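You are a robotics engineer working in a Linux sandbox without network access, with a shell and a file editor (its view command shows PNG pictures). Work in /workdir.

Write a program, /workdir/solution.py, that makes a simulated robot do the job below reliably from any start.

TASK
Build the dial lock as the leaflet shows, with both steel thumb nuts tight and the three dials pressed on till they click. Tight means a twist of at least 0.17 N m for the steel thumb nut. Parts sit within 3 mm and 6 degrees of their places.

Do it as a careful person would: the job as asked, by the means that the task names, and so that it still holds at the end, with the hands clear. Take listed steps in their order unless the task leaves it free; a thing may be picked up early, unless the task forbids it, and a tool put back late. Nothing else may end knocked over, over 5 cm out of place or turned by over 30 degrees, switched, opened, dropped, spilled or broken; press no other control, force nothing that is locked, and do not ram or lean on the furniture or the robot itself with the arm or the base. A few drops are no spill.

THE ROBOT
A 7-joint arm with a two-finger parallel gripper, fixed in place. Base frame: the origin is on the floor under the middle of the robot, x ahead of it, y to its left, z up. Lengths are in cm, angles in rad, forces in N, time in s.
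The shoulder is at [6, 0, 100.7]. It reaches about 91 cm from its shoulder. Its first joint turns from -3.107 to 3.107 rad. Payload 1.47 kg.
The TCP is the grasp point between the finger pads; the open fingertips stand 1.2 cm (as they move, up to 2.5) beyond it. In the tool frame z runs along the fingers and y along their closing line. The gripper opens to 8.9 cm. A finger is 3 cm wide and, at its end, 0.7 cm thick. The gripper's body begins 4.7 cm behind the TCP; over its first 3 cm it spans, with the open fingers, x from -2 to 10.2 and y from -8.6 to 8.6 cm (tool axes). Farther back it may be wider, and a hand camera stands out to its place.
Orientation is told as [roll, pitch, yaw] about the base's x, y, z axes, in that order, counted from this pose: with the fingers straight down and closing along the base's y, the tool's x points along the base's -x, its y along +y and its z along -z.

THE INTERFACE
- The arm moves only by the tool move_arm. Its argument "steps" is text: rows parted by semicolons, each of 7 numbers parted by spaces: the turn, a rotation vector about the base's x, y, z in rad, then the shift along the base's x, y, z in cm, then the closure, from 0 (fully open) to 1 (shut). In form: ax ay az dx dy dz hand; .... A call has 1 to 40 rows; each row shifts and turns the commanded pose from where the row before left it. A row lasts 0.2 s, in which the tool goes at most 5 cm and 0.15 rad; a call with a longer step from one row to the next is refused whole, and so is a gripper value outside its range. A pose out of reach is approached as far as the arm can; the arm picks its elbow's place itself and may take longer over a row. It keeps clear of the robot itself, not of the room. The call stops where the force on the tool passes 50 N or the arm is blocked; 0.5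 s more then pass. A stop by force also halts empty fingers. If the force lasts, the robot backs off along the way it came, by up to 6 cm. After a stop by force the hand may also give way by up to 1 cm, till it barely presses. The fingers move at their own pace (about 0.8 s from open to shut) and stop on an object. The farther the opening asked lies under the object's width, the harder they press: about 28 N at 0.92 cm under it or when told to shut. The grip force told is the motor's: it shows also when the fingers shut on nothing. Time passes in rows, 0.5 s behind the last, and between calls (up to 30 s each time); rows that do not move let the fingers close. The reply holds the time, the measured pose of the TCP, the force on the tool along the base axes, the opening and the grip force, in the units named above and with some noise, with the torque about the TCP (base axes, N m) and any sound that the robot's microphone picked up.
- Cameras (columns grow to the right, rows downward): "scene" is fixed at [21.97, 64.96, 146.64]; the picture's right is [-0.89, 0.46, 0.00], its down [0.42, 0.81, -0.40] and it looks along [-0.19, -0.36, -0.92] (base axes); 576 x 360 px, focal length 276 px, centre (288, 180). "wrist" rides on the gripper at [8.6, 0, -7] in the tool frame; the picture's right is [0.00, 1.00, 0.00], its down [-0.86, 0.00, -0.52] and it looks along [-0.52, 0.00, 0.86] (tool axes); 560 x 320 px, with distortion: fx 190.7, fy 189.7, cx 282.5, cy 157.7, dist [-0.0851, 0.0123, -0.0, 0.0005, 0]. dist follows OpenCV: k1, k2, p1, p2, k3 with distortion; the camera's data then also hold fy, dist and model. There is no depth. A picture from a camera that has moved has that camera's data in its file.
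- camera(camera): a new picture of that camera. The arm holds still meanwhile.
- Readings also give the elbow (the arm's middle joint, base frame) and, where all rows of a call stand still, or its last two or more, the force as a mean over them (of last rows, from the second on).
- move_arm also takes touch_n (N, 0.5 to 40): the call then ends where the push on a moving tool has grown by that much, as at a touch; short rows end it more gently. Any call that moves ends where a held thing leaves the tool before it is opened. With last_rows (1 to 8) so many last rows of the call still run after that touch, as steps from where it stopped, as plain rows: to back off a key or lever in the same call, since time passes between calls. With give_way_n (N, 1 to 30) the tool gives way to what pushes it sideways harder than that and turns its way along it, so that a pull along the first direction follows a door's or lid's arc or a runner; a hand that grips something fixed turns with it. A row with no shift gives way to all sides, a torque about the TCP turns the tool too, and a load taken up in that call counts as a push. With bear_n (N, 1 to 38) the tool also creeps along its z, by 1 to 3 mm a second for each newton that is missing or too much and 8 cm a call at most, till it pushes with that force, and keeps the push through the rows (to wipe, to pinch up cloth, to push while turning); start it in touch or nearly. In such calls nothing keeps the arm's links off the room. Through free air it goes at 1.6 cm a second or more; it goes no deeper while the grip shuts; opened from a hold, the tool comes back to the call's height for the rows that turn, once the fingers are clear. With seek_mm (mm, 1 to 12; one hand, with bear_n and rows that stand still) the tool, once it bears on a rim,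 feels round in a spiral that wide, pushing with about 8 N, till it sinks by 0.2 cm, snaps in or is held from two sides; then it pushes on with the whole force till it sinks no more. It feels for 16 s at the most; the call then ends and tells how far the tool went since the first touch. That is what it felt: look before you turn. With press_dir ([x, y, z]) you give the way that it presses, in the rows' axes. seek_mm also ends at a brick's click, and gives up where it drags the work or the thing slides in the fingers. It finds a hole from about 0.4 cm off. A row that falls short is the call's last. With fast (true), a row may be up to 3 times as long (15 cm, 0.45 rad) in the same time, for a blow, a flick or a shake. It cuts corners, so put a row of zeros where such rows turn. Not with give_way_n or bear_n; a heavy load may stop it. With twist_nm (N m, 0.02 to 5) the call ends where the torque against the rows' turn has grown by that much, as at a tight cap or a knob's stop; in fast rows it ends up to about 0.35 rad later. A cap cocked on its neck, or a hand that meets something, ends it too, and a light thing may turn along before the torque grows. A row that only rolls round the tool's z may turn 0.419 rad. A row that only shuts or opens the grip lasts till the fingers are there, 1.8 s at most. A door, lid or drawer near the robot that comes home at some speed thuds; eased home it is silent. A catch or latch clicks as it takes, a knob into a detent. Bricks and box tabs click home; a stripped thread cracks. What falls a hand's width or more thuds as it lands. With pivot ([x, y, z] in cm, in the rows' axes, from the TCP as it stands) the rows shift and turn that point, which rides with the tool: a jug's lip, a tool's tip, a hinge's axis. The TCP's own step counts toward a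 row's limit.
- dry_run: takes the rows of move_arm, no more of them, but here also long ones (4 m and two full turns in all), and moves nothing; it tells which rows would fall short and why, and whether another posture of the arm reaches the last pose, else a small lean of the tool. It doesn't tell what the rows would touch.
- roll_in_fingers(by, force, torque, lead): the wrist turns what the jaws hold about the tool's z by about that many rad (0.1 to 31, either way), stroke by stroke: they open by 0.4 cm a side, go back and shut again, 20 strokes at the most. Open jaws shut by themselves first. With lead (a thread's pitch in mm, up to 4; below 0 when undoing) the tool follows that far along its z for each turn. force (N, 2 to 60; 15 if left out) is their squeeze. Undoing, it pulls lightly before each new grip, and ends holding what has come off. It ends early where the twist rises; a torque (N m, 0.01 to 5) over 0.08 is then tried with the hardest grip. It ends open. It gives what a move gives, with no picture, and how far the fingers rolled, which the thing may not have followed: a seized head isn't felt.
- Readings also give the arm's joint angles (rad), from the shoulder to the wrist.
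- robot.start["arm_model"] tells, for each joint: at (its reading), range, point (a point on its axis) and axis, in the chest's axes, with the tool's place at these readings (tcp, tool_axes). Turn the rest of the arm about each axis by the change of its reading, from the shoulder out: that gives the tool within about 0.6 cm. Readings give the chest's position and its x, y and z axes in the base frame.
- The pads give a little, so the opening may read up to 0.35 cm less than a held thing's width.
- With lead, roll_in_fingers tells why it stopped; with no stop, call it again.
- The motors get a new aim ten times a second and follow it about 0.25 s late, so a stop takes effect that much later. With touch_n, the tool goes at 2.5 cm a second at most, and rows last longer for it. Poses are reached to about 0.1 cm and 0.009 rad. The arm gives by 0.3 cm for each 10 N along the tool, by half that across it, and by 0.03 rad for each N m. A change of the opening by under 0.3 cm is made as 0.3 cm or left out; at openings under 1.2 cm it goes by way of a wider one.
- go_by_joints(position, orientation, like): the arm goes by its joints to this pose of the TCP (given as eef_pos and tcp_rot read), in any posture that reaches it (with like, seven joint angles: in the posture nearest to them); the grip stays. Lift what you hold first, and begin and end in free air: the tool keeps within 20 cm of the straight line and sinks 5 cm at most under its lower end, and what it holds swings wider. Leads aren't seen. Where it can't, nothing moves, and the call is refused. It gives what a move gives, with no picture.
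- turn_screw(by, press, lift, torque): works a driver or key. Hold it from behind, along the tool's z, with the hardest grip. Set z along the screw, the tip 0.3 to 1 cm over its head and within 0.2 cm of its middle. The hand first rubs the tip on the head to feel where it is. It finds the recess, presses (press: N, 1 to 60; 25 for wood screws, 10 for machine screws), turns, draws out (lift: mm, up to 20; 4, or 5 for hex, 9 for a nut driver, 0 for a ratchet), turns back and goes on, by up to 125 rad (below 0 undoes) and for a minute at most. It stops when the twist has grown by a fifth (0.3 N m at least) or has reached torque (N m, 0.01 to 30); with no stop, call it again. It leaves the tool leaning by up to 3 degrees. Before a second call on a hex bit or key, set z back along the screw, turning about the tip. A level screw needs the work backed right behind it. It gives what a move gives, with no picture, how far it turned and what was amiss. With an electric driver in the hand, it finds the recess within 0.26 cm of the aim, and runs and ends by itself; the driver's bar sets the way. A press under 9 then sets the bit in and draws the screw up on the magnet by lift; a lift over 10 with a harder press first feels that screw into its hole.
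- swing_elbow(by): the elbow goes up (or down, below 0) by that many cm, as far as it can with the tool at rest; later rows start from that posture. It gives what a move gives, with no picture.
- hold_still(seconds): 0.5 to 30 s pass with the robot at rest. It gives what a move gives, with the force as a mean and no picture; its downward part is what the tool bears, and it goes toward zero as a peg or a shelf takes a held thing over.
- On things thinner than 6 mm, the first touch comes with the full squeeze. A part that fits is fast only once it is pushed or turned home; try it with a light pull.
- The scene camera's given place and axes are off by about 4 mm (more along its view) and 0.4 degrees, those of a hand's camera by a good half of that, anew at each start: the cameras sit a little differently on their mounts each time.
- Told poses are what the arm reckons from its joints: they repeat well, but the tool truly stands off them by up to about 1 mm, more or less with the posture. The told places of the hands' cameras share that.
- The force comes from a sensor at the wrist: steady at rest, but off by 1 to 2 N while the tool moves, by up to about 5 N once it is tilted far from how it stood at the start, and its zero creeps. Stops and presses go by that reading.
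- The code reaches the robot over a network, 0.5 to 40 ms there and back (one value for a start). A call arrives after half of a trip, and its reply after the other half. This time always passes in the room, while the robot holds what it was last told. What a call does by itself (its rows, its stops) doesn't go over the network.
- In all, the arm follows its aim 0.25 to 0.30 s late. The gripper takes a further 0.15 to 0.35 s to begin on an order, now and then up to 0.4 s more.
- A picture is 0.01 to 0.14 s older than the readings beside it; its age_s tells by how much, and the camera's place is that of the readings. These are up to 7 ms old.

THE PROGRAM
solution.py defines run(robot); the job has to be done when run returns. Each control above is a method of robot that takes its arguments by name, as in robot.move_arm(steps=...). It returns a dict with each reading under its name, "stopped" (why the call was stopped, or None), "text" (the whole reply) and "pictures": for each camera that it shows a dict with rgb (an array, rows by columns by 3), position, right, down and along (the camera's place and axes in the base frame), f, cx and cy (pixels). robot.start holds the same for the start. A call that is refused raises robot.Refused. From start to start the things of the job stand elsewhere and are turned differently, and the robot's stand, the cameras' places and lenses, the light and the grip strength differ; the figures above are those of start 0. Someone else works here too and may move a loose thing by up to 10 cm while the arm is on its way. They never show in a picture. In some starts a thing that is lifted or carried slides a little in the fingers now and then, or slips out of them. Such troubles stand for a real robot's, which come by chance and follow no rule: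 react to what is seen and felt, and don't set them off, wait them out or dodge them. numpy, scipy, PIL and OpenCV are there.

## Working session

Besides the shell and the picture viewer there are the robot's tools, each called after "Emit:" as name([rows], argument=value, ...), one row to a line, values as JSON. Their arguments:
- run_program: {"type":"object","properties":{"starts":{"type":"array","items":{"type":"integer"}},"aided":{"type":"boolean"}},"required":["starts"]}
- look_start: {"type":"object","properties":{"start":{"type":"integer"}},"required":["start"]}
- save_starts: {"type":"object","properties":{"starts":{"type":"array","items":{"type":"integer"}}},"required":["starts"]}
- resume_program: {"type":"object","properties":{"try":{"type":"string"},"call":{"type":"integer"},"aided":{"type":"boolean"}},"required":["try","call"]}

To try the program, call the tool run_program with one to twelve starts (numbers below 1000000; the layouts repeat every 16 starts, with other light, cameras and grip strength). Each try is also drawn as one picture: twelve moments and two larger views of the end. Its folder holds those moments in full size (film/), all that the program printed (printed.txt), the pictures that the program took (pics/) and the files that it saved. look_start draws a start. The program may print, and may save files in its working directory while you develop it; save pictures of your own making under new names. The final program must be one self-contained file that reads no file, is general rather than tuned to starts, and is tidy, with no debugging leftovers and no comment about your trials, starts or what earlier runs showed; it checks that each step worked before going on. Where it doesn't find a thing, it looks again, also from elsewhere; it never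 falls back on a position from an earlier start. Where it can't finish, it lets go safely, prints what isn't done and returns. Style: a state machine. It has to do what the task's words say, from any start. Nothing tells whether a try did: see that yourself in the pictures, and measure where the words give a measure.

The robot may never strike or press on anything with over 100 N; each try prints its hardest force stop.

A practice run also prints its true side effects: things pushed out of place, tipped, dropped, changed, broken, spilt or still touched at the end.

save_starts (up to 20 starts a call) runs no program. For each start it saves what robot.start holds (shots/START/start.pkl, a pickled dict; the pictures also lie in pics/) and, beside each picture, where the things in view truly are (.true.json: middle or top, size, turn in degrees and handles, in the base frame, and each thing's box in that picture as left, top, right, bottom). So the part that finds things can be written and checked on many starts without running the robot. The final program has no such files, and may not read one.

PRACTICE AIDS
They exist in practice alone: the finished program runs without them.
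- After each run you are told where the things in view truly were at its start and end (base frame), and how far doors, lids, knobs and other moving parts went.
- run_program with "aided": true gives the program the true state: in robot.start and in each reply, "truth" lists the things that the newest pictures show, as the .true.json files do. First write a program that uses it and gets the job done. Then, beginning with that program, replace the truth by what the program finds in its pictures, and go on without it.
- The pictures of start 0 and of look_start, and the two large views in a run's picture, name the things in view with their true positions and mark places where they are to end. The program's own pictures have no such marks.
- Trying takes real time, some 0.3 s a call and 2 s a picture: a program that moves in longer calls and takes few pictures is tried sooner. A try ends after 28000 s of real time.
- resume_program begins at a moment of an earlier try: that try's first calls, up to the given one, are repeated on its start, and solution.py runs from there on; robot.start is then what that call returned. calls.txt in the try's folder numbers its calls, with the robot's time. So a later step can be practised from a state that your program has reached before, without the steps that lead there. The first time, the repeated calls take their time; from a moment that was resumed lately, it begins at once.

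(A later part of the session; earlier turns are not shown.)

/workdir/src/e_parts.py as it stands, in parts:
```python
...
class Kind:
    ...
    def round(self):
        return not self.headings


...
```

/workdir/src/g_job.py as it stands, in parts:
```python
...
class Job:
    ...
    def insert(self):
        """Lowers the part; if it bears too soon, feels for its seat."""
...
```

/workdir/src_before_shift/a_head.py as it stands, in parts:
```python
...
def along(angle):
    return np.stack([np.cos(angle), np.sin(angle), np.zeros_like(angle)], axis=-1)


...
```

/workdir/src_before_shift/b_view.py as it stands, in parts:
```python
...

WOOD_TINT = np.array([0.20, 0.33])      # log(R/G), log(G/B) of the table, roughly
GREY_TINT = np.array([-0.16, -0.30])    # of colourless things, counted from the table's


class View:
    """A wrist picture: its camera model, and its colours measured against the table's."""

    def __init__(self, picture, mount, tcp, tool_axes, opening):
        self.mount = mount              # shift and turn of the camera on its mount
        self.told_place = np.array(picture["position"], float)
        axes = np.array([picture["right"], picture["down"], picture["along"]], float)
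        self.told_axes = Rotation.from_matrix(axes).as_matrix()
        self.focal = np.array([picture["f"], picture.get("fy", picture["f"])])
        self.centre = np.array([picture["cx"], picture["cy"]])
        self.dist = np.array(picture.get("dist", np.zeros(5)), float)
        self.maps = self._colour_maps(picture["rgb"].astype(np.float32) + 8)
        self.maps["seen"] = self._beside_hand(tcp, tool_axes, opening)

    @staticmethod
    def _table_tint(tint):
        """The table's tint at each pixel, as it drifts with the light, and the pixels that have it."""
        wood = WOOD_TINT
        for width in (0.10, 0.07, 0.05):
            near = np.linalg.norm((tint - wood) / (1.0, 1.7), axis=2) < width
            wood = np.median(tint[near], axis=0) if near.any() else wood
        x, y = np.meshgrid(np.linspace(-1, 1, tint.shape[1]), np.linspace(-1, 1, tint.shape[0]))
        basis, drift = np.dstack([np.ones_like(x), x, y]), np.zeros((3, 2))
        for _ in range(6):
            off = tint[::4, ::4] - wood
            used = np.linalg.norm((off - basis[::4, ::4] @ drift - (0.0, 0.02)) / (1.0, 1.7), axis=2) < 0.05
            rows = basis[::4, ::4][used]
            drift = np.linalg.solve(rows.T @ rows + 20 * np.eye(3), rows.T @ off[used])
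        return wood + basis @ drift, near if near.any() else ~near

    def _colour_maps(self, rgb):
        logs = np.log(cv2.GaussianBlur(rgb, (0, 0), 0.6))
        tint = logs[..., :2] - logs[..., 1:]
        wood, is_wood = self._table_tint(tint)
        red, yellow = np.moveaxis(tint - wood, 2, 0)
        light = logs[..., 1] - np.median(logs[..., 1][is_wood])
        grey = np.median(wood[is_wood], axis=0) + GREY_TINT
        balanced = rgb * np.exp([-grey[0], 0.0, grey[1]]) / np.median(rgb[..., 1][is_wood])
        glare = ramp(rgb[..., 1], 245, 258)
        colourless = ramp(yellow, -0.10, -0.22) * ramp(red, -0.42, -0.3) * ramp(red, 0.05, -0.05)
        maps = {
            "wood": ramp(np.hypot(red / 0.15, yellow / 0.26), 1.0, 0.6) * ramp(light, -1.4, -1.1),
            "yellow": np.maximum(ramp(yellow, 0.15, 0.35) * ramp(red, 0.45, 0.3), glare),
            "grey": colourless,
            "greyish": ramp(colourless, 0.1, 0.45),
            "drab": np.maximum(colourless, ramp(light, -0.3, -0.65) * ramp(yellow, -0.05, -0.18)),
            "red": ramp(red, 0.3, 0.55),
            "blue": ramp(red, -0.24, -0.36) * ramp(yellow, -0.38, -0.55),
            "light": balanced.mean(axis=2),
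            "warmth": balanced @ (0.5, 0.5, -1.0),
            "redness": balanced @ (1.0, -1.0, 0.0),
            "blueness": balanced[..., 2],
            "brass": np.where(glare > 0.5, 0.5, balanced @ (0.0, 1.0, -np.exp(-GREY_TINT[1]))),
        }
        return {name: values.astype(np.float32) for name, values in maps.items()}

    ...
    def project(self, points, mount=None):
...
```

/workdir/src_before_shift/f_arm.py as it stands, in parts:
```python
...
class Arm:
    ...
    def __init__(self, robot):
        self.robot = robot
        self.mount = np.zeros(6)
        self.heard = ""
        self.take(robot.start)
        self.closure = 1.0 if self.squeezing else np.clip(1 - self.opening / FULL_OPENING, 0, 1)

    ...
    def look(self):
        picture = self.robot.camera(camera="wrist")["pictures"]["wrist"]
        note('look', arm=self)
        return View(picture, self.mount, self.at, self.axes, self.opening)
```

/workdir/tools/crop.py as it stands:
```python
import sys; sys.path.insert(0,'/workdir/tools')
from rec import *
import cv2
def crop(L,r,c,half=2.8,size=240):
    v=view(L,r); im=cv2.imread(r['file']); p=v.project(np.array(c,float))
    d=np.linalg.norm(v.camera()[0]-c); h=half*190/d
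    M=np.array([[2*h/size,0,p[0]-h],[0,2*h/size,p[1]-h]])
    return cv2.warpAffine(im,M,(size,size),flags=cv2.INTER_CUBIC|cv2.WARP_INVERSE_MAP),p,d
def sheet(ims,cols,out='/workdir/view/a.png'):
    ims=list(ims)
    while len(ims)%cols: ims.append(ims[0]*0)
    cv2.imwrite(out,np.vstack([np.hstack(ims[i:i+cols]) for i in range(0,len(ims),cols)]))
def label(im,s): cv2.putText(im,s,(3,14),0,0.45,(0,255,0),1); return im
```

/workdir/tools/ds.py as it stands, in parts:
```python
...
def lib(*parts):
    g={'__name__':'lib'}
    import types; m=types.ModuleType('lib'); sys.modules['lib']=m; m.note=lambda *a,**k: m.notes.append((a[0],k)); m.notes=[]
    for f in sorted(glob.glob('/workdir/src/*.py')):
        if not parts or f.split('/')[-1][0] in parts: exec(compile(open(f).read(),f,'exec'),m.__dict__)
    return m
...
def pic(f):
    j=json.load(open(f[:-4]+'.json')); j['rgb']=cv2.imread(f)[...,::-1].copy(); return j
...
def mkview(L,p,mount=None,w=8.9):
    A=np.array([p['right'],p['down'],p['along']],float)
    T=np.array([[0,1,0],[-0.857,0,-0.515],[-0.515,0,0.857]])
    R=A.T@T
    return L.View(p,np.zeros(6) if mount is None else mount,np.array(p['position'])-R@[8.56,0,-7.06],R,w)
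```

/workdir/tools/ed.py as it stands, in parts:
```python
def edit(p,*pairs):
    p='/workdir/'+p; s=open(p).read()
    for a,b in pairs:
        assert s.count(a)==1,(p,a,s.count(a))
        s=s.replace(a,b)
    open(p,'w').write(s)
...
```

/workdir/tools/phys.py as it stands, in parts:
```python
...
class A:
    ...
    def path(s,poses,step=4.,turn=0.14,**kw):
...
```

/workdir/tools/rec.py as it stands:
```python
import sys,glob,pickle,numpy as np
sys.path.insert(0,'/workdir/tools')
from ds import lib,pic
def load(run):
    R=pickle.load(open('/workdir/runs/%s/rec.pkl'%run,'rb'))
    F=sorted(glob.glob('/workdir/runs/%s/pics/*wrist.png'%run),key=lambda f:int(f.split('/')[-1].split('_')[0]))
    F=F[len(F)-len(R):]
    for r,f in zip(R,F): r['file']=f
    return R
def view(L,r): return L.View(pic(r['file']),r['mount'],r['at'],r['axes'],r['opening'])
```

Emit:
run_program(starts=[35,32,33,34,36,37,38,39,40,41], aided=true)

```text
start 35: the program ran to its end; ended at 912 s after 400 calls; force stops 0; side effects: none; picture: runs/035_start35/film.png
truly, at the start (base frame, cm): red code wheel middle [48.5, 12.7, 75.3], turned -124.0 degrees; white code wheel middle [57.7, -2.3, 75.3], turned 62.0 degrees; blue code wheel middle [43.6, -12.9, 75.3], turned 112.0 degrees; locking bar middle [39.3, -32.6, 75.6], turned -71.0 degrees; black lock cover middle [30.9, -1.7, 75.7], turned -92.0 degrees; number dial middle [33.0, -19.5, 74.8], turned -26.0 degrees; number dial middle [49.2, -26.2, 74.8], turned -71.0 degrees; number dial middle [32.3, -39.9, 74.8], turned -66.0 degrees; steel thumb nut middle [57.2, -17.7, 74.7], turned 47.0 degrees; steel thumb nut middle [32.5, -28.5, 74.7], turned -19.0 degrees; cover rest middle [30.9, -1.7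, 74.7], turned -92.0 degrees; blue latch cover middle [39.0, 38.0, 74.2], turned -87.0 degrees
truly, at the end (base frame, cm): locking bar middle [48.2, -9.5, 77.8], turned -90.0 degrees; black lock cover middle [49.9, -9.5, 77.8], turned -90.0 degrees; number dial middle [50.7, -9.5, 79.7], turned 11.0 degrees; number dial middle [50.7, -4.0, 79.7], turned -8.0 degrees; number dial middle [50.7, -15.0, 79.7], turned -8.0 degrees; steel thumb nut middle [50.0, 0.9, 78.8], turned 55.0 degrees; steel thumb nut middle [50.0, -19.9, 78.8], turned 16.0 degrees; cover rest middle [30.9, -1.7, 74.7], turned -92.0 degrees
The dial lock is built.

start 32: the program ran to its end; ended at 50 s after 26 calls; force stops 0; side effects: none; picture: runs/035_start32/film.png
truly, at the start (base frame, cm): red code wheel middle [21.4, 58.2, 75.3], turned 46.0 degrees; white code wheel middle [35.2, 66.2, 75.3], turned 151.0 degrees; blue code wheel middle [26.0, 69.4, 75.3], turned -87.0 degrees; locking bar middle [47.9, 33.2, 75.6], turned 141.0 degrees; black lock cover middle [29.6, 39.4, 75.7], turned -34.0 degrees; number dial middle [49.2, 20.7, 74.8], turned 32.0 degrees; number dial middle [68.8, 37.3, 74.8], turned 52.0 degrees; number dial middle [60.8, 23.2, 74.8], turned 39.0 degrees; steel thumb nut middle [48.7, 55.7, 74.7], turned 70.0 degrees; steel thumb nut middle [60.5, 43.4, 74.7], turned 157.0 degrees; cover rest middle [29.6, 39.4, 74.7], turned -34.0 degrees
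truly, at the end (base frame, cm): red code wheel middle [21.4, 58.2, 75.3], turned 46.0 degrees; white code wheel middle [35.2, 66.2, 75.3], turned 151.0 degrees; blue code wheel middle [26.0, 69.4, 75.3], turned -87.0 degrees; locking bar middle [47.9, 33.2, 75.6], turned 141.0 degrees; black lock cover middle [29.6, 39.4, 75.7], turned -34.0 degrees; number dial middle [49.2, 20.7, 74.8], turned 32.0 degrees; number dial middle [68.8, 37.3, 74.8], turned 52.0 degrees; number dial middle [60.8, 23.2, 74.8], turned 39.0 degrees; steel thumb nut middle [48.7, 55.7, 74.7], turned 70.0 degrees; steel thumb nut middle [60.5, 43.4, 74.7], turned 157.0 degrees
Stopped: the lock's case was not found
Not done: the red code wheel at X = -5.5 cm
Not done: the white code wheel at X = +0.0 cm
Not done: the blue code wheel at X = +5.5 cm
Not done: the locking bar at X = +0.0 cm
Not done: the cover at X = +0.0 cm
Not done: the steel thumb nut at X = -10.4 cm
Not done: the steel thumb nut at X = +10.4 cm
Not done: the dial at X = -5.5 cm
Not done: the dial at X = +0.0 cm
Not done: the dial at X = +5.5 cm

start 33: the program ran to its end; ended at 928 s after 409 calls; force stops 0; side effects: none; picture: runs/035_start33/film.png
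truly, at the start (base frame, cm): red code wheel middle [51.6, 51.7, 75.3], turned 16.0 degrees; white code wheel middle [28.9, 65.9, 75.3], turned -87.0 degrees; blue code wheel middle [40.6, 59.5, 75.3], turned 53.0 degrees; locking bar middle [44.9, 17.4, 75.6], turned -143.0 degrees; black lock cover middle [26.0, 36.6, 75.7], turned -23.0 degrees; number dial middle [62.2, 24.8, 74.8], turned -85.0 degrees; number dial middle [58.1, 17.3, 74.8], turned -27.0 degrees; number dial middle [43.4, 28.4, 74.8], turned 138.0 degrees; steel thumb nut middle [49.3, 11.3, 74.7], turned -65.0 degrees; steel thumb nut middle [37.1, 23.8, 74.7], turned 84.0 degrees; cover rest middle [26.0, 36.6, 74.7], turned -23.0 degrees
truly, at the end (base frame, cm): locking bar middle [47.9, 34.4, 77.8], turned -45.0 degrees; black lock cover middle [49.1, 35.7, 77.8], turned -45.0 degrees; number dial middle [45.7, 40.1, 79.7], turned -28.0 degrees; number dial middle [49.6, 36.2, 79.7], turned 1.0 degrees; number dial middle [53.5, 32.3, 79.7], turned 146.0 degrees; steel thumb nut middle [56.5, 28.4, 78.8], turned -38.0 degrees; steel thumb nut middle [41.8, 43.1, 78.8], turned 73.0 degrees; cover rest middle [26.0, 36.6, 74.7], turned -23.0 degrees
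The dial lock is built.

start 34: the program ran to its end; ended at 1041 s after 485 calls; force stops 0; side effects: none; picture: runs/035_start34/film.png
truly, at the start (base frame, cm): red code wheel middle [37.5, 66.1, 75.3], turned -95.0 degrees; white code wheel middle [23.8, 48.3, 75.3], turned 154.0 degrees; blue code wheel middle [39.2, 51.0, 75.3], turned -151.0 degrees; locking bar middle [60.6, 9.9, 75.6], turned -136.0 degrees; black lock cover middle [22.2, 30.5, 75.7], turned -40.0 degrees; number dial middle [45.9, 14.0, 74.8], turned -53.0 degrees; number dial middle [37.9, 12.4, 74.8], turned -123.0 degrees; number dial middle [60.5, 20.2, 74.8], turned 172.0 degrees; steel thumb nut middle [35.7, 33.7, 74.7], turned 120.0 degrees; steel thumb nut middle [48.9, 37.8, 74.7], turned -129.0 degrees; leaflet middle [63.6, 51.8, 87.3], turned -52.0 degrees; cover rest middle [22.2, 30.5, 74.7], turned -40.0 degrees
truly, at the end (base frame, cm): locking bar middle [40.7, 34.5, 77.8], turned -45.0 degrees; black lock cover middle [42.0, 35.7, 77.8], turned -45.0 degrees; number dial middle [46.4, 32.3, 79.7], turned -125.0 degrees; number dial middle [42.6, 36.2, 79.7], turned -101.0 degrees; number dial middle [38.7, 40.1, 79.7], turned -166.0 degrees; steel thumb nut middle [34.7, 43.1, 78.8], turned 109.0 degrees; steel thumb nut middle [49.4, 28.4, 78.8], turned -142.0 degrees; cover rest middle [22.2, 30.5, 74.7], turned -40.0 degrees
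The dial lock is built.

start 36: the program ran to its end; ended at 835 s after 368 calls; force stops 0; side effects: none; picture: runs/035_start36/film.png
truly, at the start (base frame, cm): red code wheel middle [52.5, 50.8, 75.3], turned -30.0 degrees; white code wheel middle [46.7, 55.2, 75.3], turned -6.0 degrees; blue code wheel middle [46.5, 28.5, 75.3], turned -46.0 degrees; locking bar middle [50.2, 15.5, 75.6], turned 131.0 degrees; black lock cover middle [30.1, 45.1, 75.7], turned -45.0 degrees; number dial middle [43.2, 34.6, 74.8], turned -128.0 degrees; number dial middle [65.1, 23.4, 74.8], turned -18.0 degrees; number dial middle [80.7, 38.7, 74.8], turned -15.0 degrees; steel thumb nut middle [62.7, 29.9, 74.7], turned 45.0 degrees; steel thumb nut middle [68.0, 31.5, 74.7], turned -7.0 degrees; cover rest middle [30.1, 45.1, 74.7], turned -45.0 degrees
truly, at the end (base frame, cm): locking bar middle [47.9, 41.5, 77.8], turned -45.0 degrees; black lock cover middle [49.2, 42.8, 77.8], turned -45.0 degrees; number dial middle [49.6, 43.3, 79.7], turned -126.0 degrees; number dial middle [45.7, 47.2, 79.7], turned 5.0 degrees; number dial middle [53.5, 39.4, 79.7], turned 1.0 degrees; steel thumb nut middle [41.8, 50.1, 78.8], turned 55.0 degrees; steel thumb nut middle [56.5, 35.4, 78.8], turned -6.0 degrees; cover rest middle [30.1, 45.1, 74.7], turned -45.0 degrees
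The dial lock is built.

start 37: the program ran to its end; ended at 889 s after 378 calls; force stops 0; side effects: none; picture: runs/035_start37/film.png
truly, at the start (base frame, cm): red code wheel middle [36.6, 34.4, 75.3], turned -156.0 degrees; white code wheel middle [34.0, 60.6, 75.3], turned 126.0 degrees; blue code wheel middle [26.2, 69.4, 75.3], turned -18.0 degrees; locking bar middle [46.1, 49.1, 75.6], turned 137.0 degrees; black lock cover middle [19.3, 43.7, 75.7], turned -35.0 degrees; number dial middle [46.7, 18.3, 74.8], turned -180.0 degrees; number dial middle [36.7, 22.3, 74.8], turned 119.0 degrees; number dial middle [43.4, 30.5, 74.8], turned -40.0 degrees; steel thumb nut middle [65.9, 37.1, 74.7], turned 137.0 degrees; steel thumb nut middle [64.7, 27.6, 74.7], turned 172.0 degrees; cover rest middle [19.3, 43.7, 74.7], turned -35.0 degrees
truly, at the end (base frame, cm): locking bar middle [40.8, 41.6, 77.8], turned -45.0 degrees; black lock cover middle [42.1, 42.9, 77.8], turned -45.0 degrees; number dial middle [42.6, 43.3, 79.7], turned -157.0 degrees; number dial middle [46.4, 39.4, 79.7], turned 126.0 degrees; number dial middle [38.7, 47.2, 79.7], turned -32.0 degrees; steel thumb nut middle [49.4, 35.4, 78.8], turned 136.0 degrees; steel thumb nut middle [34.7, 50.1, 78.8], turned -179.0 degrees; cover rest middle [19.3, 43.7, 74.7], turned -35.0 degrees
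The dial lock is built.

start 38: the program ran to its end; ended at 884 s after 371 calls; force stops 0; side effects: none; picture: runs/035_start38/film.png
truly, at the start (base frame, cm): red code wheel middle [28.2, 65.2, 75.3], turned -14.0 degrees; white code wheel middle [34.3, 60.0, 75.3], turned 140.0 degrees; blue code wheel middle [40.9, 61.7, 75.3], turned -14.0 degrees; locking bar middle [69.4, 31.2, 75.6], turned 19.0 degrees; black lock cover middle [23.2, 45.2, 75.7], turned -61.0 degrees; number dial middle [55.1, 25.1, 74.8], turned 125.0 degrees; number dial middle [58.0, 14.7, 74.8], turned 96.0 degrees; number dial middle [60.9, 40.1, 74.8], turned 36.0 degrees; steel thumb nut middle [52.0, 48.1, 74.7], turned -94.0 degrees; steel thumb nut middle [46.4, 36.9, 74.7], turned 78.0 degrees
truly, at the end (base frame, cm): locking bar middle [44.3, 45.0, 77.8], turned -45.0 degrees; black lock cover middle [45.6, 46.3, 77.8], turned -45.0 degrees; number dial middle [50.0, 42.9, 79.7], turned 142.0 degrees; number dial middle [46.1, 46.8, 79.7], turned 123.0 degrees; number dial middle [42.2, 50.7, 79.7], turned 43.0 degrees; steel thumb nut middle [52.9, 39.0, 78.8], turned -108.0 degrees; steel thumb nut middle [38.2, 53.7, 78.8], turned 77.0 degrees; cover rest middle [23.2, 45.2, 74.7], turned -61.0 degrees
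The dial lock is built.

start 39: the program ran to its end; ended at 925 s after 409 calls; force stops 0; side effects: none; picture: runs/035_start39/film.png
truly, at the start (base frame, cm): red code wheel middle [34.1, 48.7, 75.3], turned 122.0 degrees; white code wheel middle [21.9, 66.1, 75.3], turned 37.0 degrees; blue code wheel middle [14.5, 65.2, 75.3], turned -134.0 degrees; locking bar middle [40.1, 35.8, 75.6], turned -30.0 degrees; black lock cover middle [20.8, 47.3, 75.7], turned -47.0 degrees; number dial middle [46.6, 57.2, 74.8], turned -36.0 degrees; number dial middle [56.2, 21.1, 74.8], turned -19.0 degrees; number dial middle [75.8, 43.7, 74.8], turned 151.0 degrees; steel thumb nut middle [45.2, 25.1, 74.7], turned 57.0 degrees; steel thumb nut middle [56.7, 32.7, 74.7], turned 44.0 degrees; cover rest middle [20.8, 47.3, 74.7], turned -47.0 degrees
truly, at the end (base frame, cm): locking bar middle [40.7, 48.6, 77.8], turned -45.0 degrees; black lock cover middle [42.1, 49.9, 77.8], turned -45.0 degrees; number dial middle [42.5, 50.4, 79.7], turned -43.0 degrees; number dial middle [38.7, 54.3, 79.7], turned 4.0 degrees; number dial middle [46.4, 46.5, 79.7], turned 162.0 degrees; steel thumb nut middle [49.4, 42.5, 78.8], turned 59.0 degrees; steel thumb nut middle [34.7, 57.2, 78.8], turned 46.0 degrees; cover rest middle [20.8, 47.3, 74.7], turned -47.0 degrees
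The dial lock is built.

start 40: the program ran to its end; ended at 849 s after 371 calls; force stops 0; side effects: none; picture: runs/035_start40/film.png
truly, at the start (base frame, cm): red code wheel middle [26.8, 65.8, 75.3], turned -157.0 degrees; white code wheel middle [41.3, 31.4, 75.3], turned -32.0 degrees; blue code wheel middle [15.2, 64.4, 75.3], turned 49.0 degrees; locking bar middle [55.8, 13.8, 75.6], turned 56.0 degrees; black lock cover middle [23.0, 38.6, 75.7], turned -43.0 degrees; number dial middle [39.0, 56.0, 74.8], turned 111.0 degrees; number dial middle [52.6, 24.7, 74.8], turned 27.0 degrees; number dial middle [61.0, 32.0, 74.8], turned 90.0 degrees; steel thumb nut middle [58.5, 42.5, 74.7], turned 109.0 degrees; steel thumb nut middle [64.2, 36.5, 74.7], turned 20.0 degrees; cover rest middle [23.0, 38.6, 74.7], turned -43.0 degrees; leaflet middle [67.5, 55.1, 87.3], turned -46.0 degrees
truly, at the end (base frame, cm): locking bar middle [40.8, 41.5, 77.8], turned -45.0 degrees; black lock cover middle [42.0, 42.8, 77.8], turned -45.0 degrees; number dial middle [46.4, 39.4, 79.7], turned 115.0 degrees; number dial middle [42.6, 43.3, 79.7], turned 44.0 degrees; number dial middle [38.7, 47.2, 79.7], turned 103.0 degrees; steel thumb nut middle [49.4, 35.4, 78.8], turned 161.0 degrees; steel thumb nut middle [34.7, 50.1, 78.8], turned 79.0 degrees; cover rest middle [23.0, 38.6, 74.7], turned -43.0 degrees
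The dial lock is built.

start 41: the program ran to its end; ended at 990 s after 465 calls; force stops 0; side effects: none; picture: runs/035_start41/film.png
truly, at the start (base frame, cm): red code wheel middle [36.7, 38.9, 75.3], turned 99.0 degrees; white code wheel middle [57.3, 45.0, 75.3], turned -165.0 degrees; blue code wheel middle [25.3, 59.2, 75.3], turned 53.0 degrees; locking bar middle [27.7, 46.5, 75.6], turned 113.0 degrees; black lock cover middle [17.5, 39.9, 75.7], turned -46.0 degrees; number dial middle [30.9, 28.3, 74.8], turned -178.0 degrees; number dial middle [45.4, 22.8, 74.8], turned 69.0 degrees; number dial middle [51.1, 14.0, 74.8], turned -16.0 degrees; steel thumb nut middle [68.5, 40.7, 74.7], turned -72.0 degrees; steel thumb nut middle [57.0, 17.5, 74.7], turned -111.0 degrees; cover rest middle [17.5, 39.9, 74.7], turned -46.0 degrees; leaflet middle [57.5, 66.8, 87.3], turned -48.0 degrees
truly, at the end (base frame, cm): locking bar middle [40.8, 41.6, 77.8], turned -45.0 degrees; black lock cover middle [42.1, 42.8, 77.8], turned -45.0 degrees; number dial middle [46.4, 39.4, 79.7], turned -174.0 degrees; number dial middle [38.7, 47.2, 79.7], turned 104.0 degrees; number dial middle [42.6, 43.3, 79.7], turned 12.0 degrees; steel thumb nut middle [49.4, 35.4, 78.8], turned -73.0 degrees; steel thumb nut middle [34.7, 50.1, 78.8], turned -90.0 degrees; cover rest middle [17.5, 39.9, 74.7], turned -46.0 degrees
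The dial lock is built.
```

```bash
cd /workdir; head -12 runs/035_start32/log.txt | cut -c1-200; python3 tools/summ.py 035 | cut -c1-420; python3 - <<'E'
import sys; sys.path.insert(0,'/workdir/tools')
from crop import *
L=lib()
R=load('035_start32')
ims=[]
for r in R[:2]:
    v=view(L,r); im=cv2.imread(r['file'])
    ims+=[label(im,'%d'%r['n']),np.dstack([v.maps['grey'],v.maps['wood'],v.maps['yellow']]).clip(0,1).__mul__(255).astype(np.uint8)]
sheet(ims,2)
E
```

```text
== [0 t0] find_case red code wheel 10
     #2 swing_elbow {'by': 15.0} [43.63, 16.19, 108.03] F [-0.3, 0.1, 0.0] w 8.87 | out of reach, approached as far as the arm can: row 1
   case score=0.000 pose=None 
   case score=0.000 pose=None 
   case score=0.000 pose=None 
   case score=0.000 pose=None 
   case score=0.000 pose=None 
   case score=0.000 pose=None 
   case score=0.000 pose=None 
     #25 move_arm {} [7.63, 11.54, 102.56] F [-1.1, 0.1, 0.3] w 8.87 | out of reach, approached as far as the arm can: row 3 (row 3: the arm would meet the robot's body; short by 1.3 cm and 0.052 rad)
   case score=0.000 pose=None 
== [25 t49] withdraw red code wheel 10
035_start32 picks 0 turns [] push [] | 
035_start33 picks 12 turns [6.2, 6.0] push [18, 26, 19] | hover:white9 0.00 survey:white9@115 set_down:white9@127 seek:cover6 PLACED:cover6[0.08, -0.13, 4.68] t4 check:cover6 0.40 0.16
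035_start34 picks 14 turns [6.1, 6.0] push [19, 22, 23] | set_down:red10@43 hover:white9 0.00 survey:white9@127x2 turn_wheel:white9@163 LEFT dropped:dial2@364 find_stray:dial2@366 set_down:dial2@379 stand_up:dial2@382
035_start35 picks 11 turns [6.2, 6.0] push [25, 21, 18] | seek:white9 turn_wheel:blue8@114 LEFT dropped:bar7@146 find_stray:bar7@148
035_start36 picks 11 turns [6.0, 6.0] push [29, 22, 21] | set_down:dial1@324
035_start37 picks 10 turns [6.3, 6.0] push [29, 25, 21] | seek:red10 seek:white9 seek:dial3
035_start38 picks 10 turns [6.1, 6.0] push [21, 20, 24] | seek:white9 seek:cover6 seek:nut4
035_start39 picks 11 turns [6.3, 6.0] push [29, 19, 31] | seek:red10 turn_wheel:red10@84 seek:blue8 survey:dial1@356 set_down:dial1@366
035_start40 picks 10 turns [6.0, 6.1] push [28, 29, 22] | turn_wheel:red10@61 seek:dial1
035_start41 picks 14 turns [6.0, 6.0] push [26, 29, 21] | SLID:red10@60[0.13, -0.16, -0.08] t0 seek:red10 turn_wheel:red10@85 turn_wheel:white9@120 set_down:nut4@265 LEFT dropped:dial3@322 find_stray:dial3@324 set_down:dial3@335 LEFT dropped:dial3@336 find_stray:dial3@338 LEFT dropped:dial2@391 find_stray:dial2@393
```

View /workdir/view/a.png

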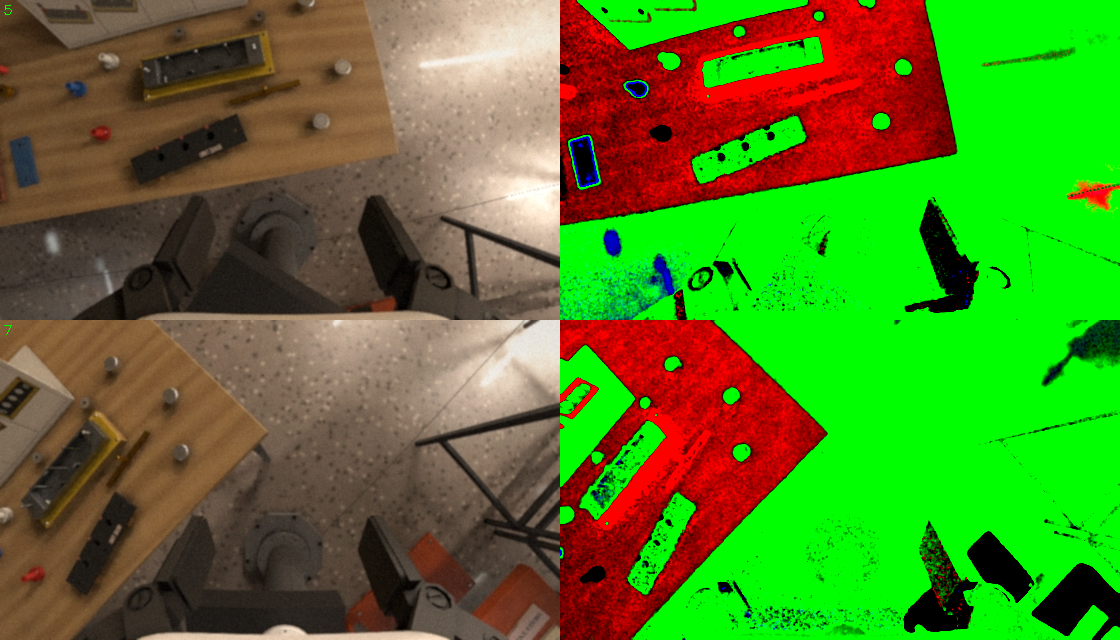

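Emit:
save_starts(starts=[200,201,202,203,204,205,206,207,208,209,210,211,212,213,214,215,216,217,218,219])

```text
shots/200: start.pkl, pics/000_scene.true.json, pics/000_wrist.true.json
shots/201: start.pkl, pics/000_scene.true.json, pics/000_wrist.true.json
shots/202: start.pkl, pics/000_scene.true.json, pics/000_wrist.true.json
shots/203: start.pkl, pics/000_scene.true.json, pics/000_wrist.true.json
shots/204: start.pkl, pics/000_scene.true.json, pics/000_wrist.true.json
shots/205: start.pkl, pics/000_scene.true.json, pics/000_wrist.true.json
shots/206: start.pkl, pics/000_scene.true.json, pics/000_wrist.true.json
shots/207: start.pkl, pics/000_scene.true.json, pics/000_wrist.true.json
shots/208: start.pkl, pics/000_scene.true.json, pics/000_wrist.true.json
shots/209: start.pkl, pics/000_scene.true.json, pics/000_wrist.true.json
shots/210: start.pkl, pics/000_scene.true.json, pics/000_wrist.true.json
shots/211: start.pkl, pics/000_scene.true.json, pics/000_wrist.true.json
shots/212: start.pkl, pics/000_scene.true.json, pics/000_wrist.true.json
shots/213: start.pkl, pics/000_scene.true.json, pics/000_wrist.true.json
shots/214: start.pkl, pics/000_scene.true.json, pics/000_wrist.true.json
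shots/215: start.pkl, pics/000_scene.true.json, pics/000_wrist.true.json
shots/216: start.pkl, pics/000_scene.true.json, pics/000_wrist.true.json
shots/217: start.pkl, pics/000_scene.true.json, pics/000_wrist.true.json
shots/218: start.pkl, pics/000_scene.true.json, pics/000_wrist.true.json
shots/219: start.pkl, pics/000_scene.true.json, pics/000_wrist.true.json
```

Emit:
save_starts(starts=[220,221,222,223,224,225,226,227,228,229,230,231,232,233,234,235,236,237,238,239])

```text
shots/220: start.pkl, pics/000_scene.true.json, pics/000_wrist.true.json
shots/221: start.pkl, pics/000_scene.true.json, pics/000_wrist.true.json
shots/222: start.pkl, pics/000_scene.true.json, pics/000_wrist.true.json
shots/223: start.pkl, pics/000_scene.true.json, pics/000_wrist.true.json
shots/224: start.pkl, pics/000_scene.true.json, pics/000_wrist.true.json
shots/225: start.pkl, pics/000_scene.true.json, pics/000_wrist.true.json
shots/226: start.pkl, pics/000_scene.true.json, pics/000_wrist.true.json
shots/227: start.pkl, pics/000_scene.true.json, pics/000_wrist.true.json
shots/228: start.pkl, pics/000_scene.true.json, pics/000_wrist.true.json
shots/229: start.pkl, pics/000_scene.true.json, pics/000_wrist.true.json
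shots/230: start.pkl, pics/000_scene.true.json, pics/000_wrist.true.json
shots/231: start.pkl, pics/000_scene.true.json, pics/000_wrist.true.json
shots/232: start.pkl, pics/000_scene.true.json, pics/000_wrist.true.json
shots/233: start.pkl, pics/000_scene.true.json, pics/000_wrist.true.json
shots/234: start.pkl, pics/000_scene.true.json, pics/000_wrist.true.json
shots/235: start.pkl, pics/000_scene.true.json, pics/000_wrist.true.json
shots/236: start.pkl, pics/000_scene.true.json, pics/000_wrist.true.json
shots/237: start.pkl, pics/000_scene.true.json, pics/000_wrist.true.json
shots/238: start.pkl, pics/000_scene.true.json, pics/000_wrist.true.json
shots/239: start.pkl, pics/000_scene.true.json, pics/000_wrist.true.json
```

Emit:
save_starts(starts=[240,241,242,243,244,245,246,247,248,249,250,251,252,253,254,255,256,257,258,259])

```text
shots/240: start.pkl, pics/000_scene.true.json, pics/000_wrist.true.json
shots/241: start.pkl, pics/000_scene.true.json, pics/000_wrist.true.json
shots/242: start.pkl, pics/000_scene.true.json, pics/000_wrist.true.json
shots/243: start.pkl, pics/000_scene.true.json, pics/000_wrist.true.json
shots/244: start.pkl, pics/000_scene.true.json, pics/000_wrist.true.json
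shots/245: start.pkl, pics/000_scene.true.json, pics/000_wrist.true.json
shots/246: start.pkl, pics/000_scene.true.json, pics/000_wrist.true.json
shots/247: start.pkl, pics/000_scene.true.json, pics/000_wrist.true.json
shots/248: start.pkl, pics/000_scene.true.json, pics/000_wrist.true.json
shots/249: start.pkl, pics/000_scene.true.json, pics/000_wrist.true.json
shots/250: start.pkl, pics/000_scene.true.json, pics/000_wrist.true.json
shots/251: start.pkl, pics/000_scene.true.json, pics/000_wrist.true.json
shots/252: start.pkl, pics/000_scene.true.json, pics/000_wrist.true.json
shots/253: start.pkl, pics/000_scene.true.json, pics/000_wrist.true.json
shots/254: start.pkl, pics/000_scene.true.json, pics/000_wrist.true.json
shots/255: start.pkl, pics/000_scene.true.json, pics/000_wrist.true.json
shots/256: start.pkl, pics/000_scene.true.json, pics/000_wrist.true.json
shots/257: start.pkl, pics/000_scene.true.json, pics/000_wrist.true.json
shots/258: start.pkl, pics/000_scene.true.json, pics/000_wrist.true.json
shots/259: start.pkl, pics/000_scene.true.json, pics/000_wrist.true.json
```

Emit:
save_starts(starts=[260,261,262,263,264,265,266,267,268,269,270,271,272,273,274,275,276,277,278,279])

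```text
shots/260: start.pkl, pics/000_scene.true.json, pics/000_wrist.true.json
shots/261: start.pkl, pics/000_scene.true.json, pics/000_wrist.true.json
shots/262: start.pkl, pics/000_scene.true.json, pics/000_wrist.true.json
shots/263: start.pkl, pics/000_scene.true.json, pics/000_wrist.true.json
shots/264: start.pkl, pics/000_scene.true.json, pics/000_wrist.true.json
shots/265: start.pkl, pics/000_scene.true.json, pics/000_wrist.true.json
shots/266: start.pkl, pics/000_scene.true.json, pics/000_wrist.true.json
shots/267: start.pkl, pics/000_scene.true.json, pics/000_wrist.true.json
shots/268: start.pkl, pics/000_scene.true.json, pics/000_wrist.true.json
shots/269: start.pkl, pics/000_scene.true.json, pics/000_wrist.true.json
shots/270: start.pkl, pics/000_scene.true.json, pics/000_wrist.true.json
shots/271: start.pkl, pics/000_scene.true.json, pics/000_wrist.true.json
shots/272: start.pkl, pics/000_scene.true.json, pics/000_wrist.true.json
shots/273: start.pkl, pics/000_scene.true.json, pics/000_wrist.true.json
shots/274: start.pkl, pics/000_scene.true.json, pics/000_wrist.true.json
shots/275: start.pkl, pics/000_scene.true.json, pics/000_wrist.true.json
shots/276: start.pkl, pics/000_scene.true.json, pics/000_wrist.true.json
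shots/277: start.pkl, pics/000_scene.true.json, pics/000_wrist.true.json
shots/278: start.pkl, pics/000_scene.true.json, pics/000_wrist.true.json
shots/279: start.pkl, pics/000_scene.true.json, pics/000_wrist.true.json
```

Emit:
save_starts(starts=[280,281,282,283,284,285,286,287,288,289,290,291,292,293,294,295,296,297,298,299])

```text
shots/280: start.pkl, pics/000_scene.true.json, pics/000_wrist.true.json
shots/281: start.pkl, pics/000_scene.true.json, pics/000_wrist.true.json
shots/282: start.pkl, pics/000_scene.true.json, pics/000_wrist.true.json
shots/283: start.pkl, pics/000_scene.true.json, pics/000_wrist.true.json
shots/284: start.pkl, pics/000_scene.true.json, pics/000_wrist.true.json
shots/285: start.pkl, pics/000_scene.true.json, pics/000_wrist.true.json
shots/286: start.pkl, pics/000_scene.true.json, pics/000_wrist.true.json
shots/287: start.pkl, pics/000_scene.true.json, pics/000_wrist.true.json
shots/288: start.pkl, pics/000_scene.true.json, pics/000_wrist.true.json
shots/289: start.pkl, pics/000_scene.true.json, pics/000_wrist.true.json
shots/290: start.pkl, pics/000_scene.true.json, pics/000_wrist.true.json
shots/291: start.pkl, pics/000_scene.true.json, pics/000_wrist.true.json
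shots/292: start.pkl, pics/000_scene.true.json, pics/000_wrist.true.json
shots/293: start.pkl, pics/000_scene.true.json, pics/000_wrist.true.json
shots/294: start.pkl, pics/000_scene.true.json, pics/000_wrist.true.json
shots/295: start.pkl, pics/000_scene.true.json, pics/000_wrist.true.json
shots/296: start.pkl, pics/000_scene.true.json, pics/000_wrist.true.json
shots/297: start.pkl, pics/000_scene.true.json, pics/000_wrist.true.json
shots/298: start.pkl, pics/000_scene.true.json, pics/000_wrist.true.json
shots/299: start.pkl, pics/000_scene.true.json, pics/000_wrist.true.json
```

Emit:
save_starts(starts=[300,301,302,303,304,305,306,307,308,309,310,311,312,313,314,315,316,317,318,319])

```text
shots/300: start.pkl, pics/000_scene.true.json, pics/000_wrist.true.json
shots/301: start.pkl, pics/000_scene.true.json, pics/000_wrist.true.json
shots/302: start.pkl, pics/000_scene.true.json, pics/000_wrist.true.json
shots/303: start.pkl, pics/000_scene.true.json, pics/000_wrist.true.json
shots/304: start.pkl, pics/000_scene.true.json, pics/000_wrist.true.json
shots/305: start.pkl, pics/000_scene.true.json, pics/000_wrist.true.json
shots/306: start.pkl, pics/000_scene.true.json, pics/000_wrist.true.json
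shots/307: start.pkl, pics/000_scene.true.json, pics/000_wrist.true.json
shots/308: start.pkl, pics/000_scene.true.json, pics/000_wrist.true.json
shots/309: start.pkl, pics/000_scene.true.json, pics/000_wrist.true.json
shots/310: start.pkl, pics/000_scene.true.json, pics/000_wrist.true.json
shots/311: start.pkl, pics/000_scene.true.json, pics/000_wrist.true.json
shots/312: start.pkl, pics/000_scene.true.json, pics/000_wrist.true.json
shots/313: start.pkl, pics/000_scene.true.json, pics/000_wrist.true.json
shots/314: start.pkl, pics/000_scene.true.json, pics/000_wrist.true.json
shots/315: start.pkl, pics/000_scene.true.json, pics/000_wrist.true.json
shots/316: start.pkl, pics/000_scene.true.json, pics/000_wrist.true.json
shots/317: start.pkl, pics/000_scene.true.json, pics/000_wrist.true.json
shots/318: start.pkl, pics/000_scene.true.json, pics/000_wrist.true.json
shots/319: start.pkl, pics/000_scene.true.json, pics/000_wrist.true.json
```

```bash
cd /workdir; python3 - <<'E'
import sys; sys.path.insert(0,'/workdir/tools')
from crop import *
ims=[label(cv2.resize(cv2.imread('shots/%d/pics/000_wrist.png'%s),(160,92),interpolation=cv2.INTER_AREA),str(s)) for s in range(200,320)]
sheet(ims,10)
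E
```

```text
(no output)
```

View /workdir/view/a.png

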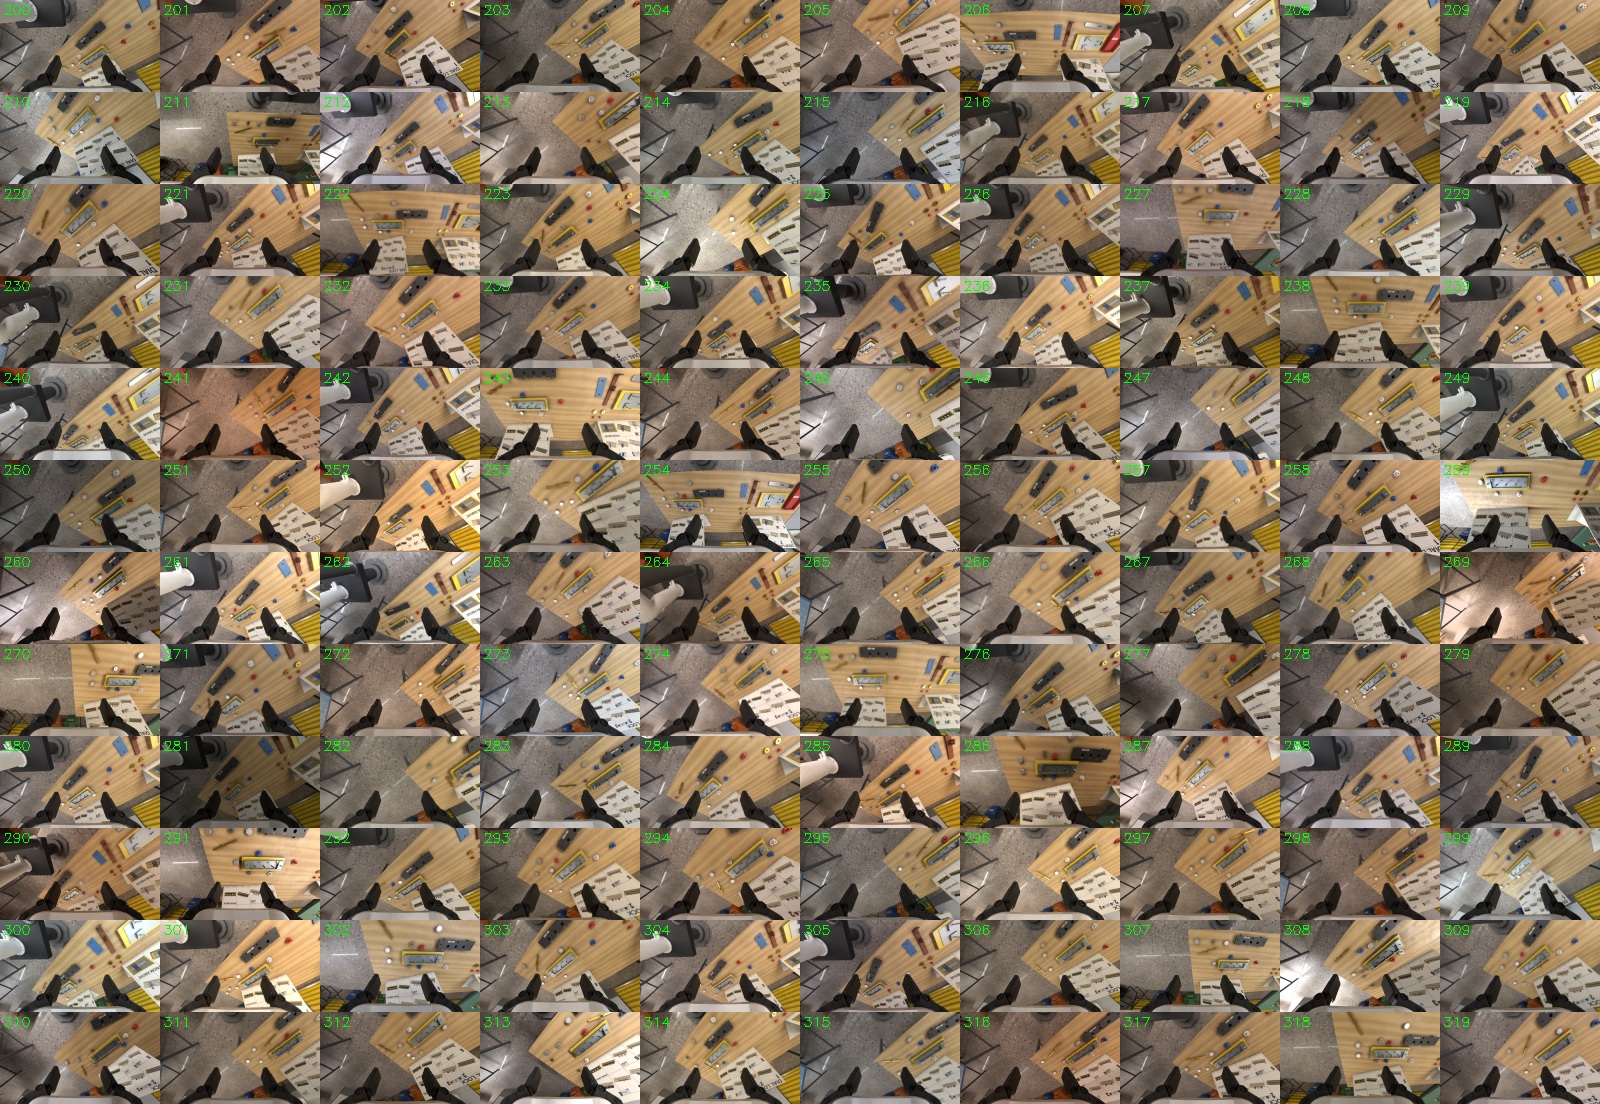

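```bash
cd /workdir && cat > tools/t_tint.py <<'E'
import sys; sys.path.insert(0,'/workdir/tools')
from crop import *
from ds import mkview
import json
L=lib()
def truth(s):
    d=json.load(open('/workdir/shots/%d/pics/000_wrist.true.json'%s)); return d if isinstance(d,list) else d.get('things',d)
rows=[]
for s in range(200,320):
    p=pic('/workdir/shots/%d/pics/000_wrist.png'%s); v=mkview(L,p)
    rgb=p['rgb'].astype(np.float32)+8; logs=np.log(cv2.GaussianBlur(rgb,(0,0),.6)); tint=logs[...,:2]-logs[...,1:]
    P=np.array([t['centre'] for t in truth(s) if any(k in t['name'] for k in('code wheel','dial','steel'))])
    pts=(P[:,None]*L.FLAT+74*L.UP+3.2*L.along(np.linspace(0,6.28,24))).reshape(-1,3); px=np.round(v.project(pts)).astype(int)
    px=px[(px[:,0]>=0)&(px[:,0]<560)&(px[:,1]>=0)&(px[:,1]<280)]
    w=np.median(tint[px[:,1],px[:,0]],axis=0); g=np.median(rgb[px[:,1],px[:,0]],axis=0)-8
    est,near=L.View._table_tint(tint); e=np.median(est[px[:,1],px[:,0]],axis=0)
    lum=p['rgb'][...,1].astype(np.float32); hp=lum-cv2.GaussianBlur(lum,(0,0),1.0)
    rows.append((s,*w,*g,np.linalg.norm((e-w)/(1,1.7)),np.median(abs(hp[px[:,1],px[:,0]]))/g[1]*100,np.percentile(abs(hp),99)/np.percentile(abs(lum-cv2.GaussianBlur(lum,(0,0),3.0)),99)))
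A=np.array(rows); np.set_printoptions(precision=2,suppress=True,linewidth=200)
for k,n in enumerate('rg gb R G B err noise sharp'.split(),1):
    o=np.argsort(A[:,k]); print(n,np.percentile(A[:,k],[0,5,50,95,100]),'low',A[o[:5],0].astype(int),'high',A[o[::-1][:5],0].astype(int))
print('wrong',[(int(r[0]),round(r[1],2),round(r[2],2),round(r[6],2)) for r in A if r[6]>.04])
E
python3 tools/t_tint.py
```

```text
rg [0.1  0.14 0.2  0.25 0.36] low [300 259 299 215 273] high [241 269 316 285 286]
gb [0.2  0.23 0.33 0.4  0.45] low [300 215 235 299 218] high [241 269 286 223 285]
R [ 80.   137.43 165.   200.05 212.  ] low [281 250 286 276 310] high [252 301 287 296 260]
G [ 64.   108.85 134.   165.05 170.5 ] low [281 286 250 276 277] high [224 273 259 260 299]
B [ 42.    73.97  95.   119.12 134.  ] low [281 286 211 277 310] high [273 299 260 259 261]
err [0.   0.   0.02 0.05 0.18] low [318 238 258 275 209] high [269 241 300 219 235]
noise [0.48 0.53 0.86 1.55 2.33] low [284 271 213 274 318] high [230 316 235 305 226]
sharp [0.3  0.31 0.41 0.53 0.57] low [288 309 213 311 301] high [316 215 210 219 254]
wrong [(207, np.float64(0.17), np.float64(0.29), np.float64(0.05)), (218, np.float64(0.18), np.float64(0.22), np.float64(0.04)), (219, np.float64(0.17), np.float64(0.24), np.float64(0.06)), (221, np.float64(0.23), np.float64(0.32), np.float64(0.04)), (229, np.float64(0.15), np.float64(0.22), np.float64(0.04)), (230, np.float64(0.17), np.float64(0.3), np.float64(0.04)), (234, np.float64(0.2), np.float64(0.32), np.float64(0.05)), (235, np.float64(0.19), np.float64(0.22), np.float64(0.06)), (236, np.float64(0.18), np.float64(0.29), np.float64(0.05)), (237, np.float64(0.18), np.float64(0.3), np.float64(0.05)), (240, np.float64(0.14), np.float64(0.25), np.float64(0.05)), (241, np.float64(0.36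), np.float64(0.45), np.float64(0.18)), (252, np.float64(0.24), np.float64(0.37), np.float64(0.05)), (267, np.float64(0.19), np.float64(0.3), np.float64(0.05)), (269, np.float64(0.3), np.float64(0.43), np.float64(0.18)), (280, np.float64(0.18), np.float64(0.28), np.float64(0.04)), (284, np.float64(0.18), np.float64(0.29), np.float64(0.05)), (290, np.float64(0.24), np.float64(0.3), np.float64(0.06)), (292, np.float64(0.17), np.float64(0.29), np.float64(0.05)), (300, np.float64(0.1), np.float64(0.2), np.float64(0.08)), (305, np.float64(0.19), np.float64(0.24), np.float64(0.05))]
```

```bash
cd /workdir && python3 - <<'E'
import sys; sys.path.insert(0,'tools')
from ed import *
edit('src/b_view.py',
('''WOOD_TINT = np.array([0.20, 0.33])      # log(R/G), log(G/B) of the table, roughly
GREY_TINT = np.array([-0.16, -0.30])    # of colourless things, counted from the table's
''','''GREY_TINT = np.array([-0.16, -0.30])    # log(R/G), log(G/B) of colourless things, counted from the table's


def logarithms(picture):
    return np.log(cv2.GaussianBlur(picture["rgb"].astype(np.float32) + 8, (0, 0), 0.6))


def rough_table_tint(picture):
    """The table's tint in this light: a common one that has the floor's and other greys beside it."""
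    cell = 0.02
    bins = np.arange(-0.6, 1.2, cell)
    tints = -np.diff(logarithms(picture)).reshape(-1, 2)
    counts = ndimage.gaussian_filter(np.histogram2d(*tints.T, bins=bins)[0], (1.5, 2.5))
    pairs = counts ** 2 * ndimage.shift(counts, -GREY_TINT / cell, order=1)
    return bins[np.array(np.unravel_index(pairs.argmax(), pairs.shape))] + cell / 2
'''),
("def __init__(self, picture, mount, tcp, tool_axes, opening):","def __init__(self, picture, table_tint, mount, tcp, tool_axes, opening):"),
('self._colour_maps(picture["rgb"].astype(np.float32) + 8)','self._colour_maps(picture, table_tint)'),
('''    def _table_tint(tint):
        """The table's tint at each pixel, as it drifts with the light, and the pixels that have it."""
        wood = WOOD_TINT
''','''    def _table_tint(tint, wood):
        """The table's tint at each pixel, as it drifts with the light, and the pixels that have it."""
'''),
('''    def _colour_maps(self, rgb):
        logs = np.log(cv2.GaussianBlur(rgb, (0, 0), 0.6))
        tint = logs[..., :2] - logs[..., 1:]
        wood, is_wood = self._table_tint(tint)
''','''    def _colour_maps(self, picture, table_tint):
        rgb, logs = picture["rgb"].astype(np.float32) + 8, logarithms(picture)
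        tint = -np.diff(logs)
        wood, is_wood = self._table_tint(tint, table_tint)
'''))
edit('src/f_arm.py',
('''        self.mount = np.zeros(6)
''','''        self.mount = np.zeros(6)
        self.table_tint = rough_table_tint(robot.start["pictures"]["wrist"])
'''),
("View(picture, self.mount,","View(picture, self.table_tint, self.mount,"))
edit('tools/rec.py',("L.View(pic(r['file']),r['mount']","L.View(pic(r['file']),L.rough_table_tint(pic(r['file'].rsplit('/',1)[0]+'/000_wrist.png')),r['mount']"))
edit('tools/ds.py',("L.View(p,np.zeros(6)","L.View(p,L.rough_table_tint(p),np.zeros(6)"))
edit('tools/t_tint.py',("L.View._table_tint(tint);","L.View._table_tint(tint,L.rough_table_tint(p)); R.append((s,*(L.rough_table_tint(p)-w)));"),("rows=[]","rows=[];R=[]"),("[(int(r[0]),round(r[1],2),round(r[2],2),round(r[6],2)) for r in A if r[6]>.04])","[(int(r[0]),float(round(r[6],2))) for r in A if r[6]>.06]); print(np.percentile(np.array(R)[:,1:],[0,5,50,95,100],axis=0))"))
E
python3 tools/t_tint.py | tail -9; python3 tools/build.py
```

```text
err [0.   0.   0.02 0.05 0.08] low [318 238 258 275 209] high [300 219 235 290 305]
noise [0.48 0.53 0.86 1.55 2.33] low [284 271 213 274 318] high [230 316 235 305 226]
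sharp [0.3  0.31 0.41 0.53 0.57] low [288 309 213 311 301] high [316 215 210 219 254]
wrong [(219, 0.06), (300, 0.08)]
[[-0.01 -0.02]
 [-0.   -0.01]
 [ 0.01  0.02]
 [ 0.04  0.09]
 [ 0.05  0.13]]
1486 lines
```

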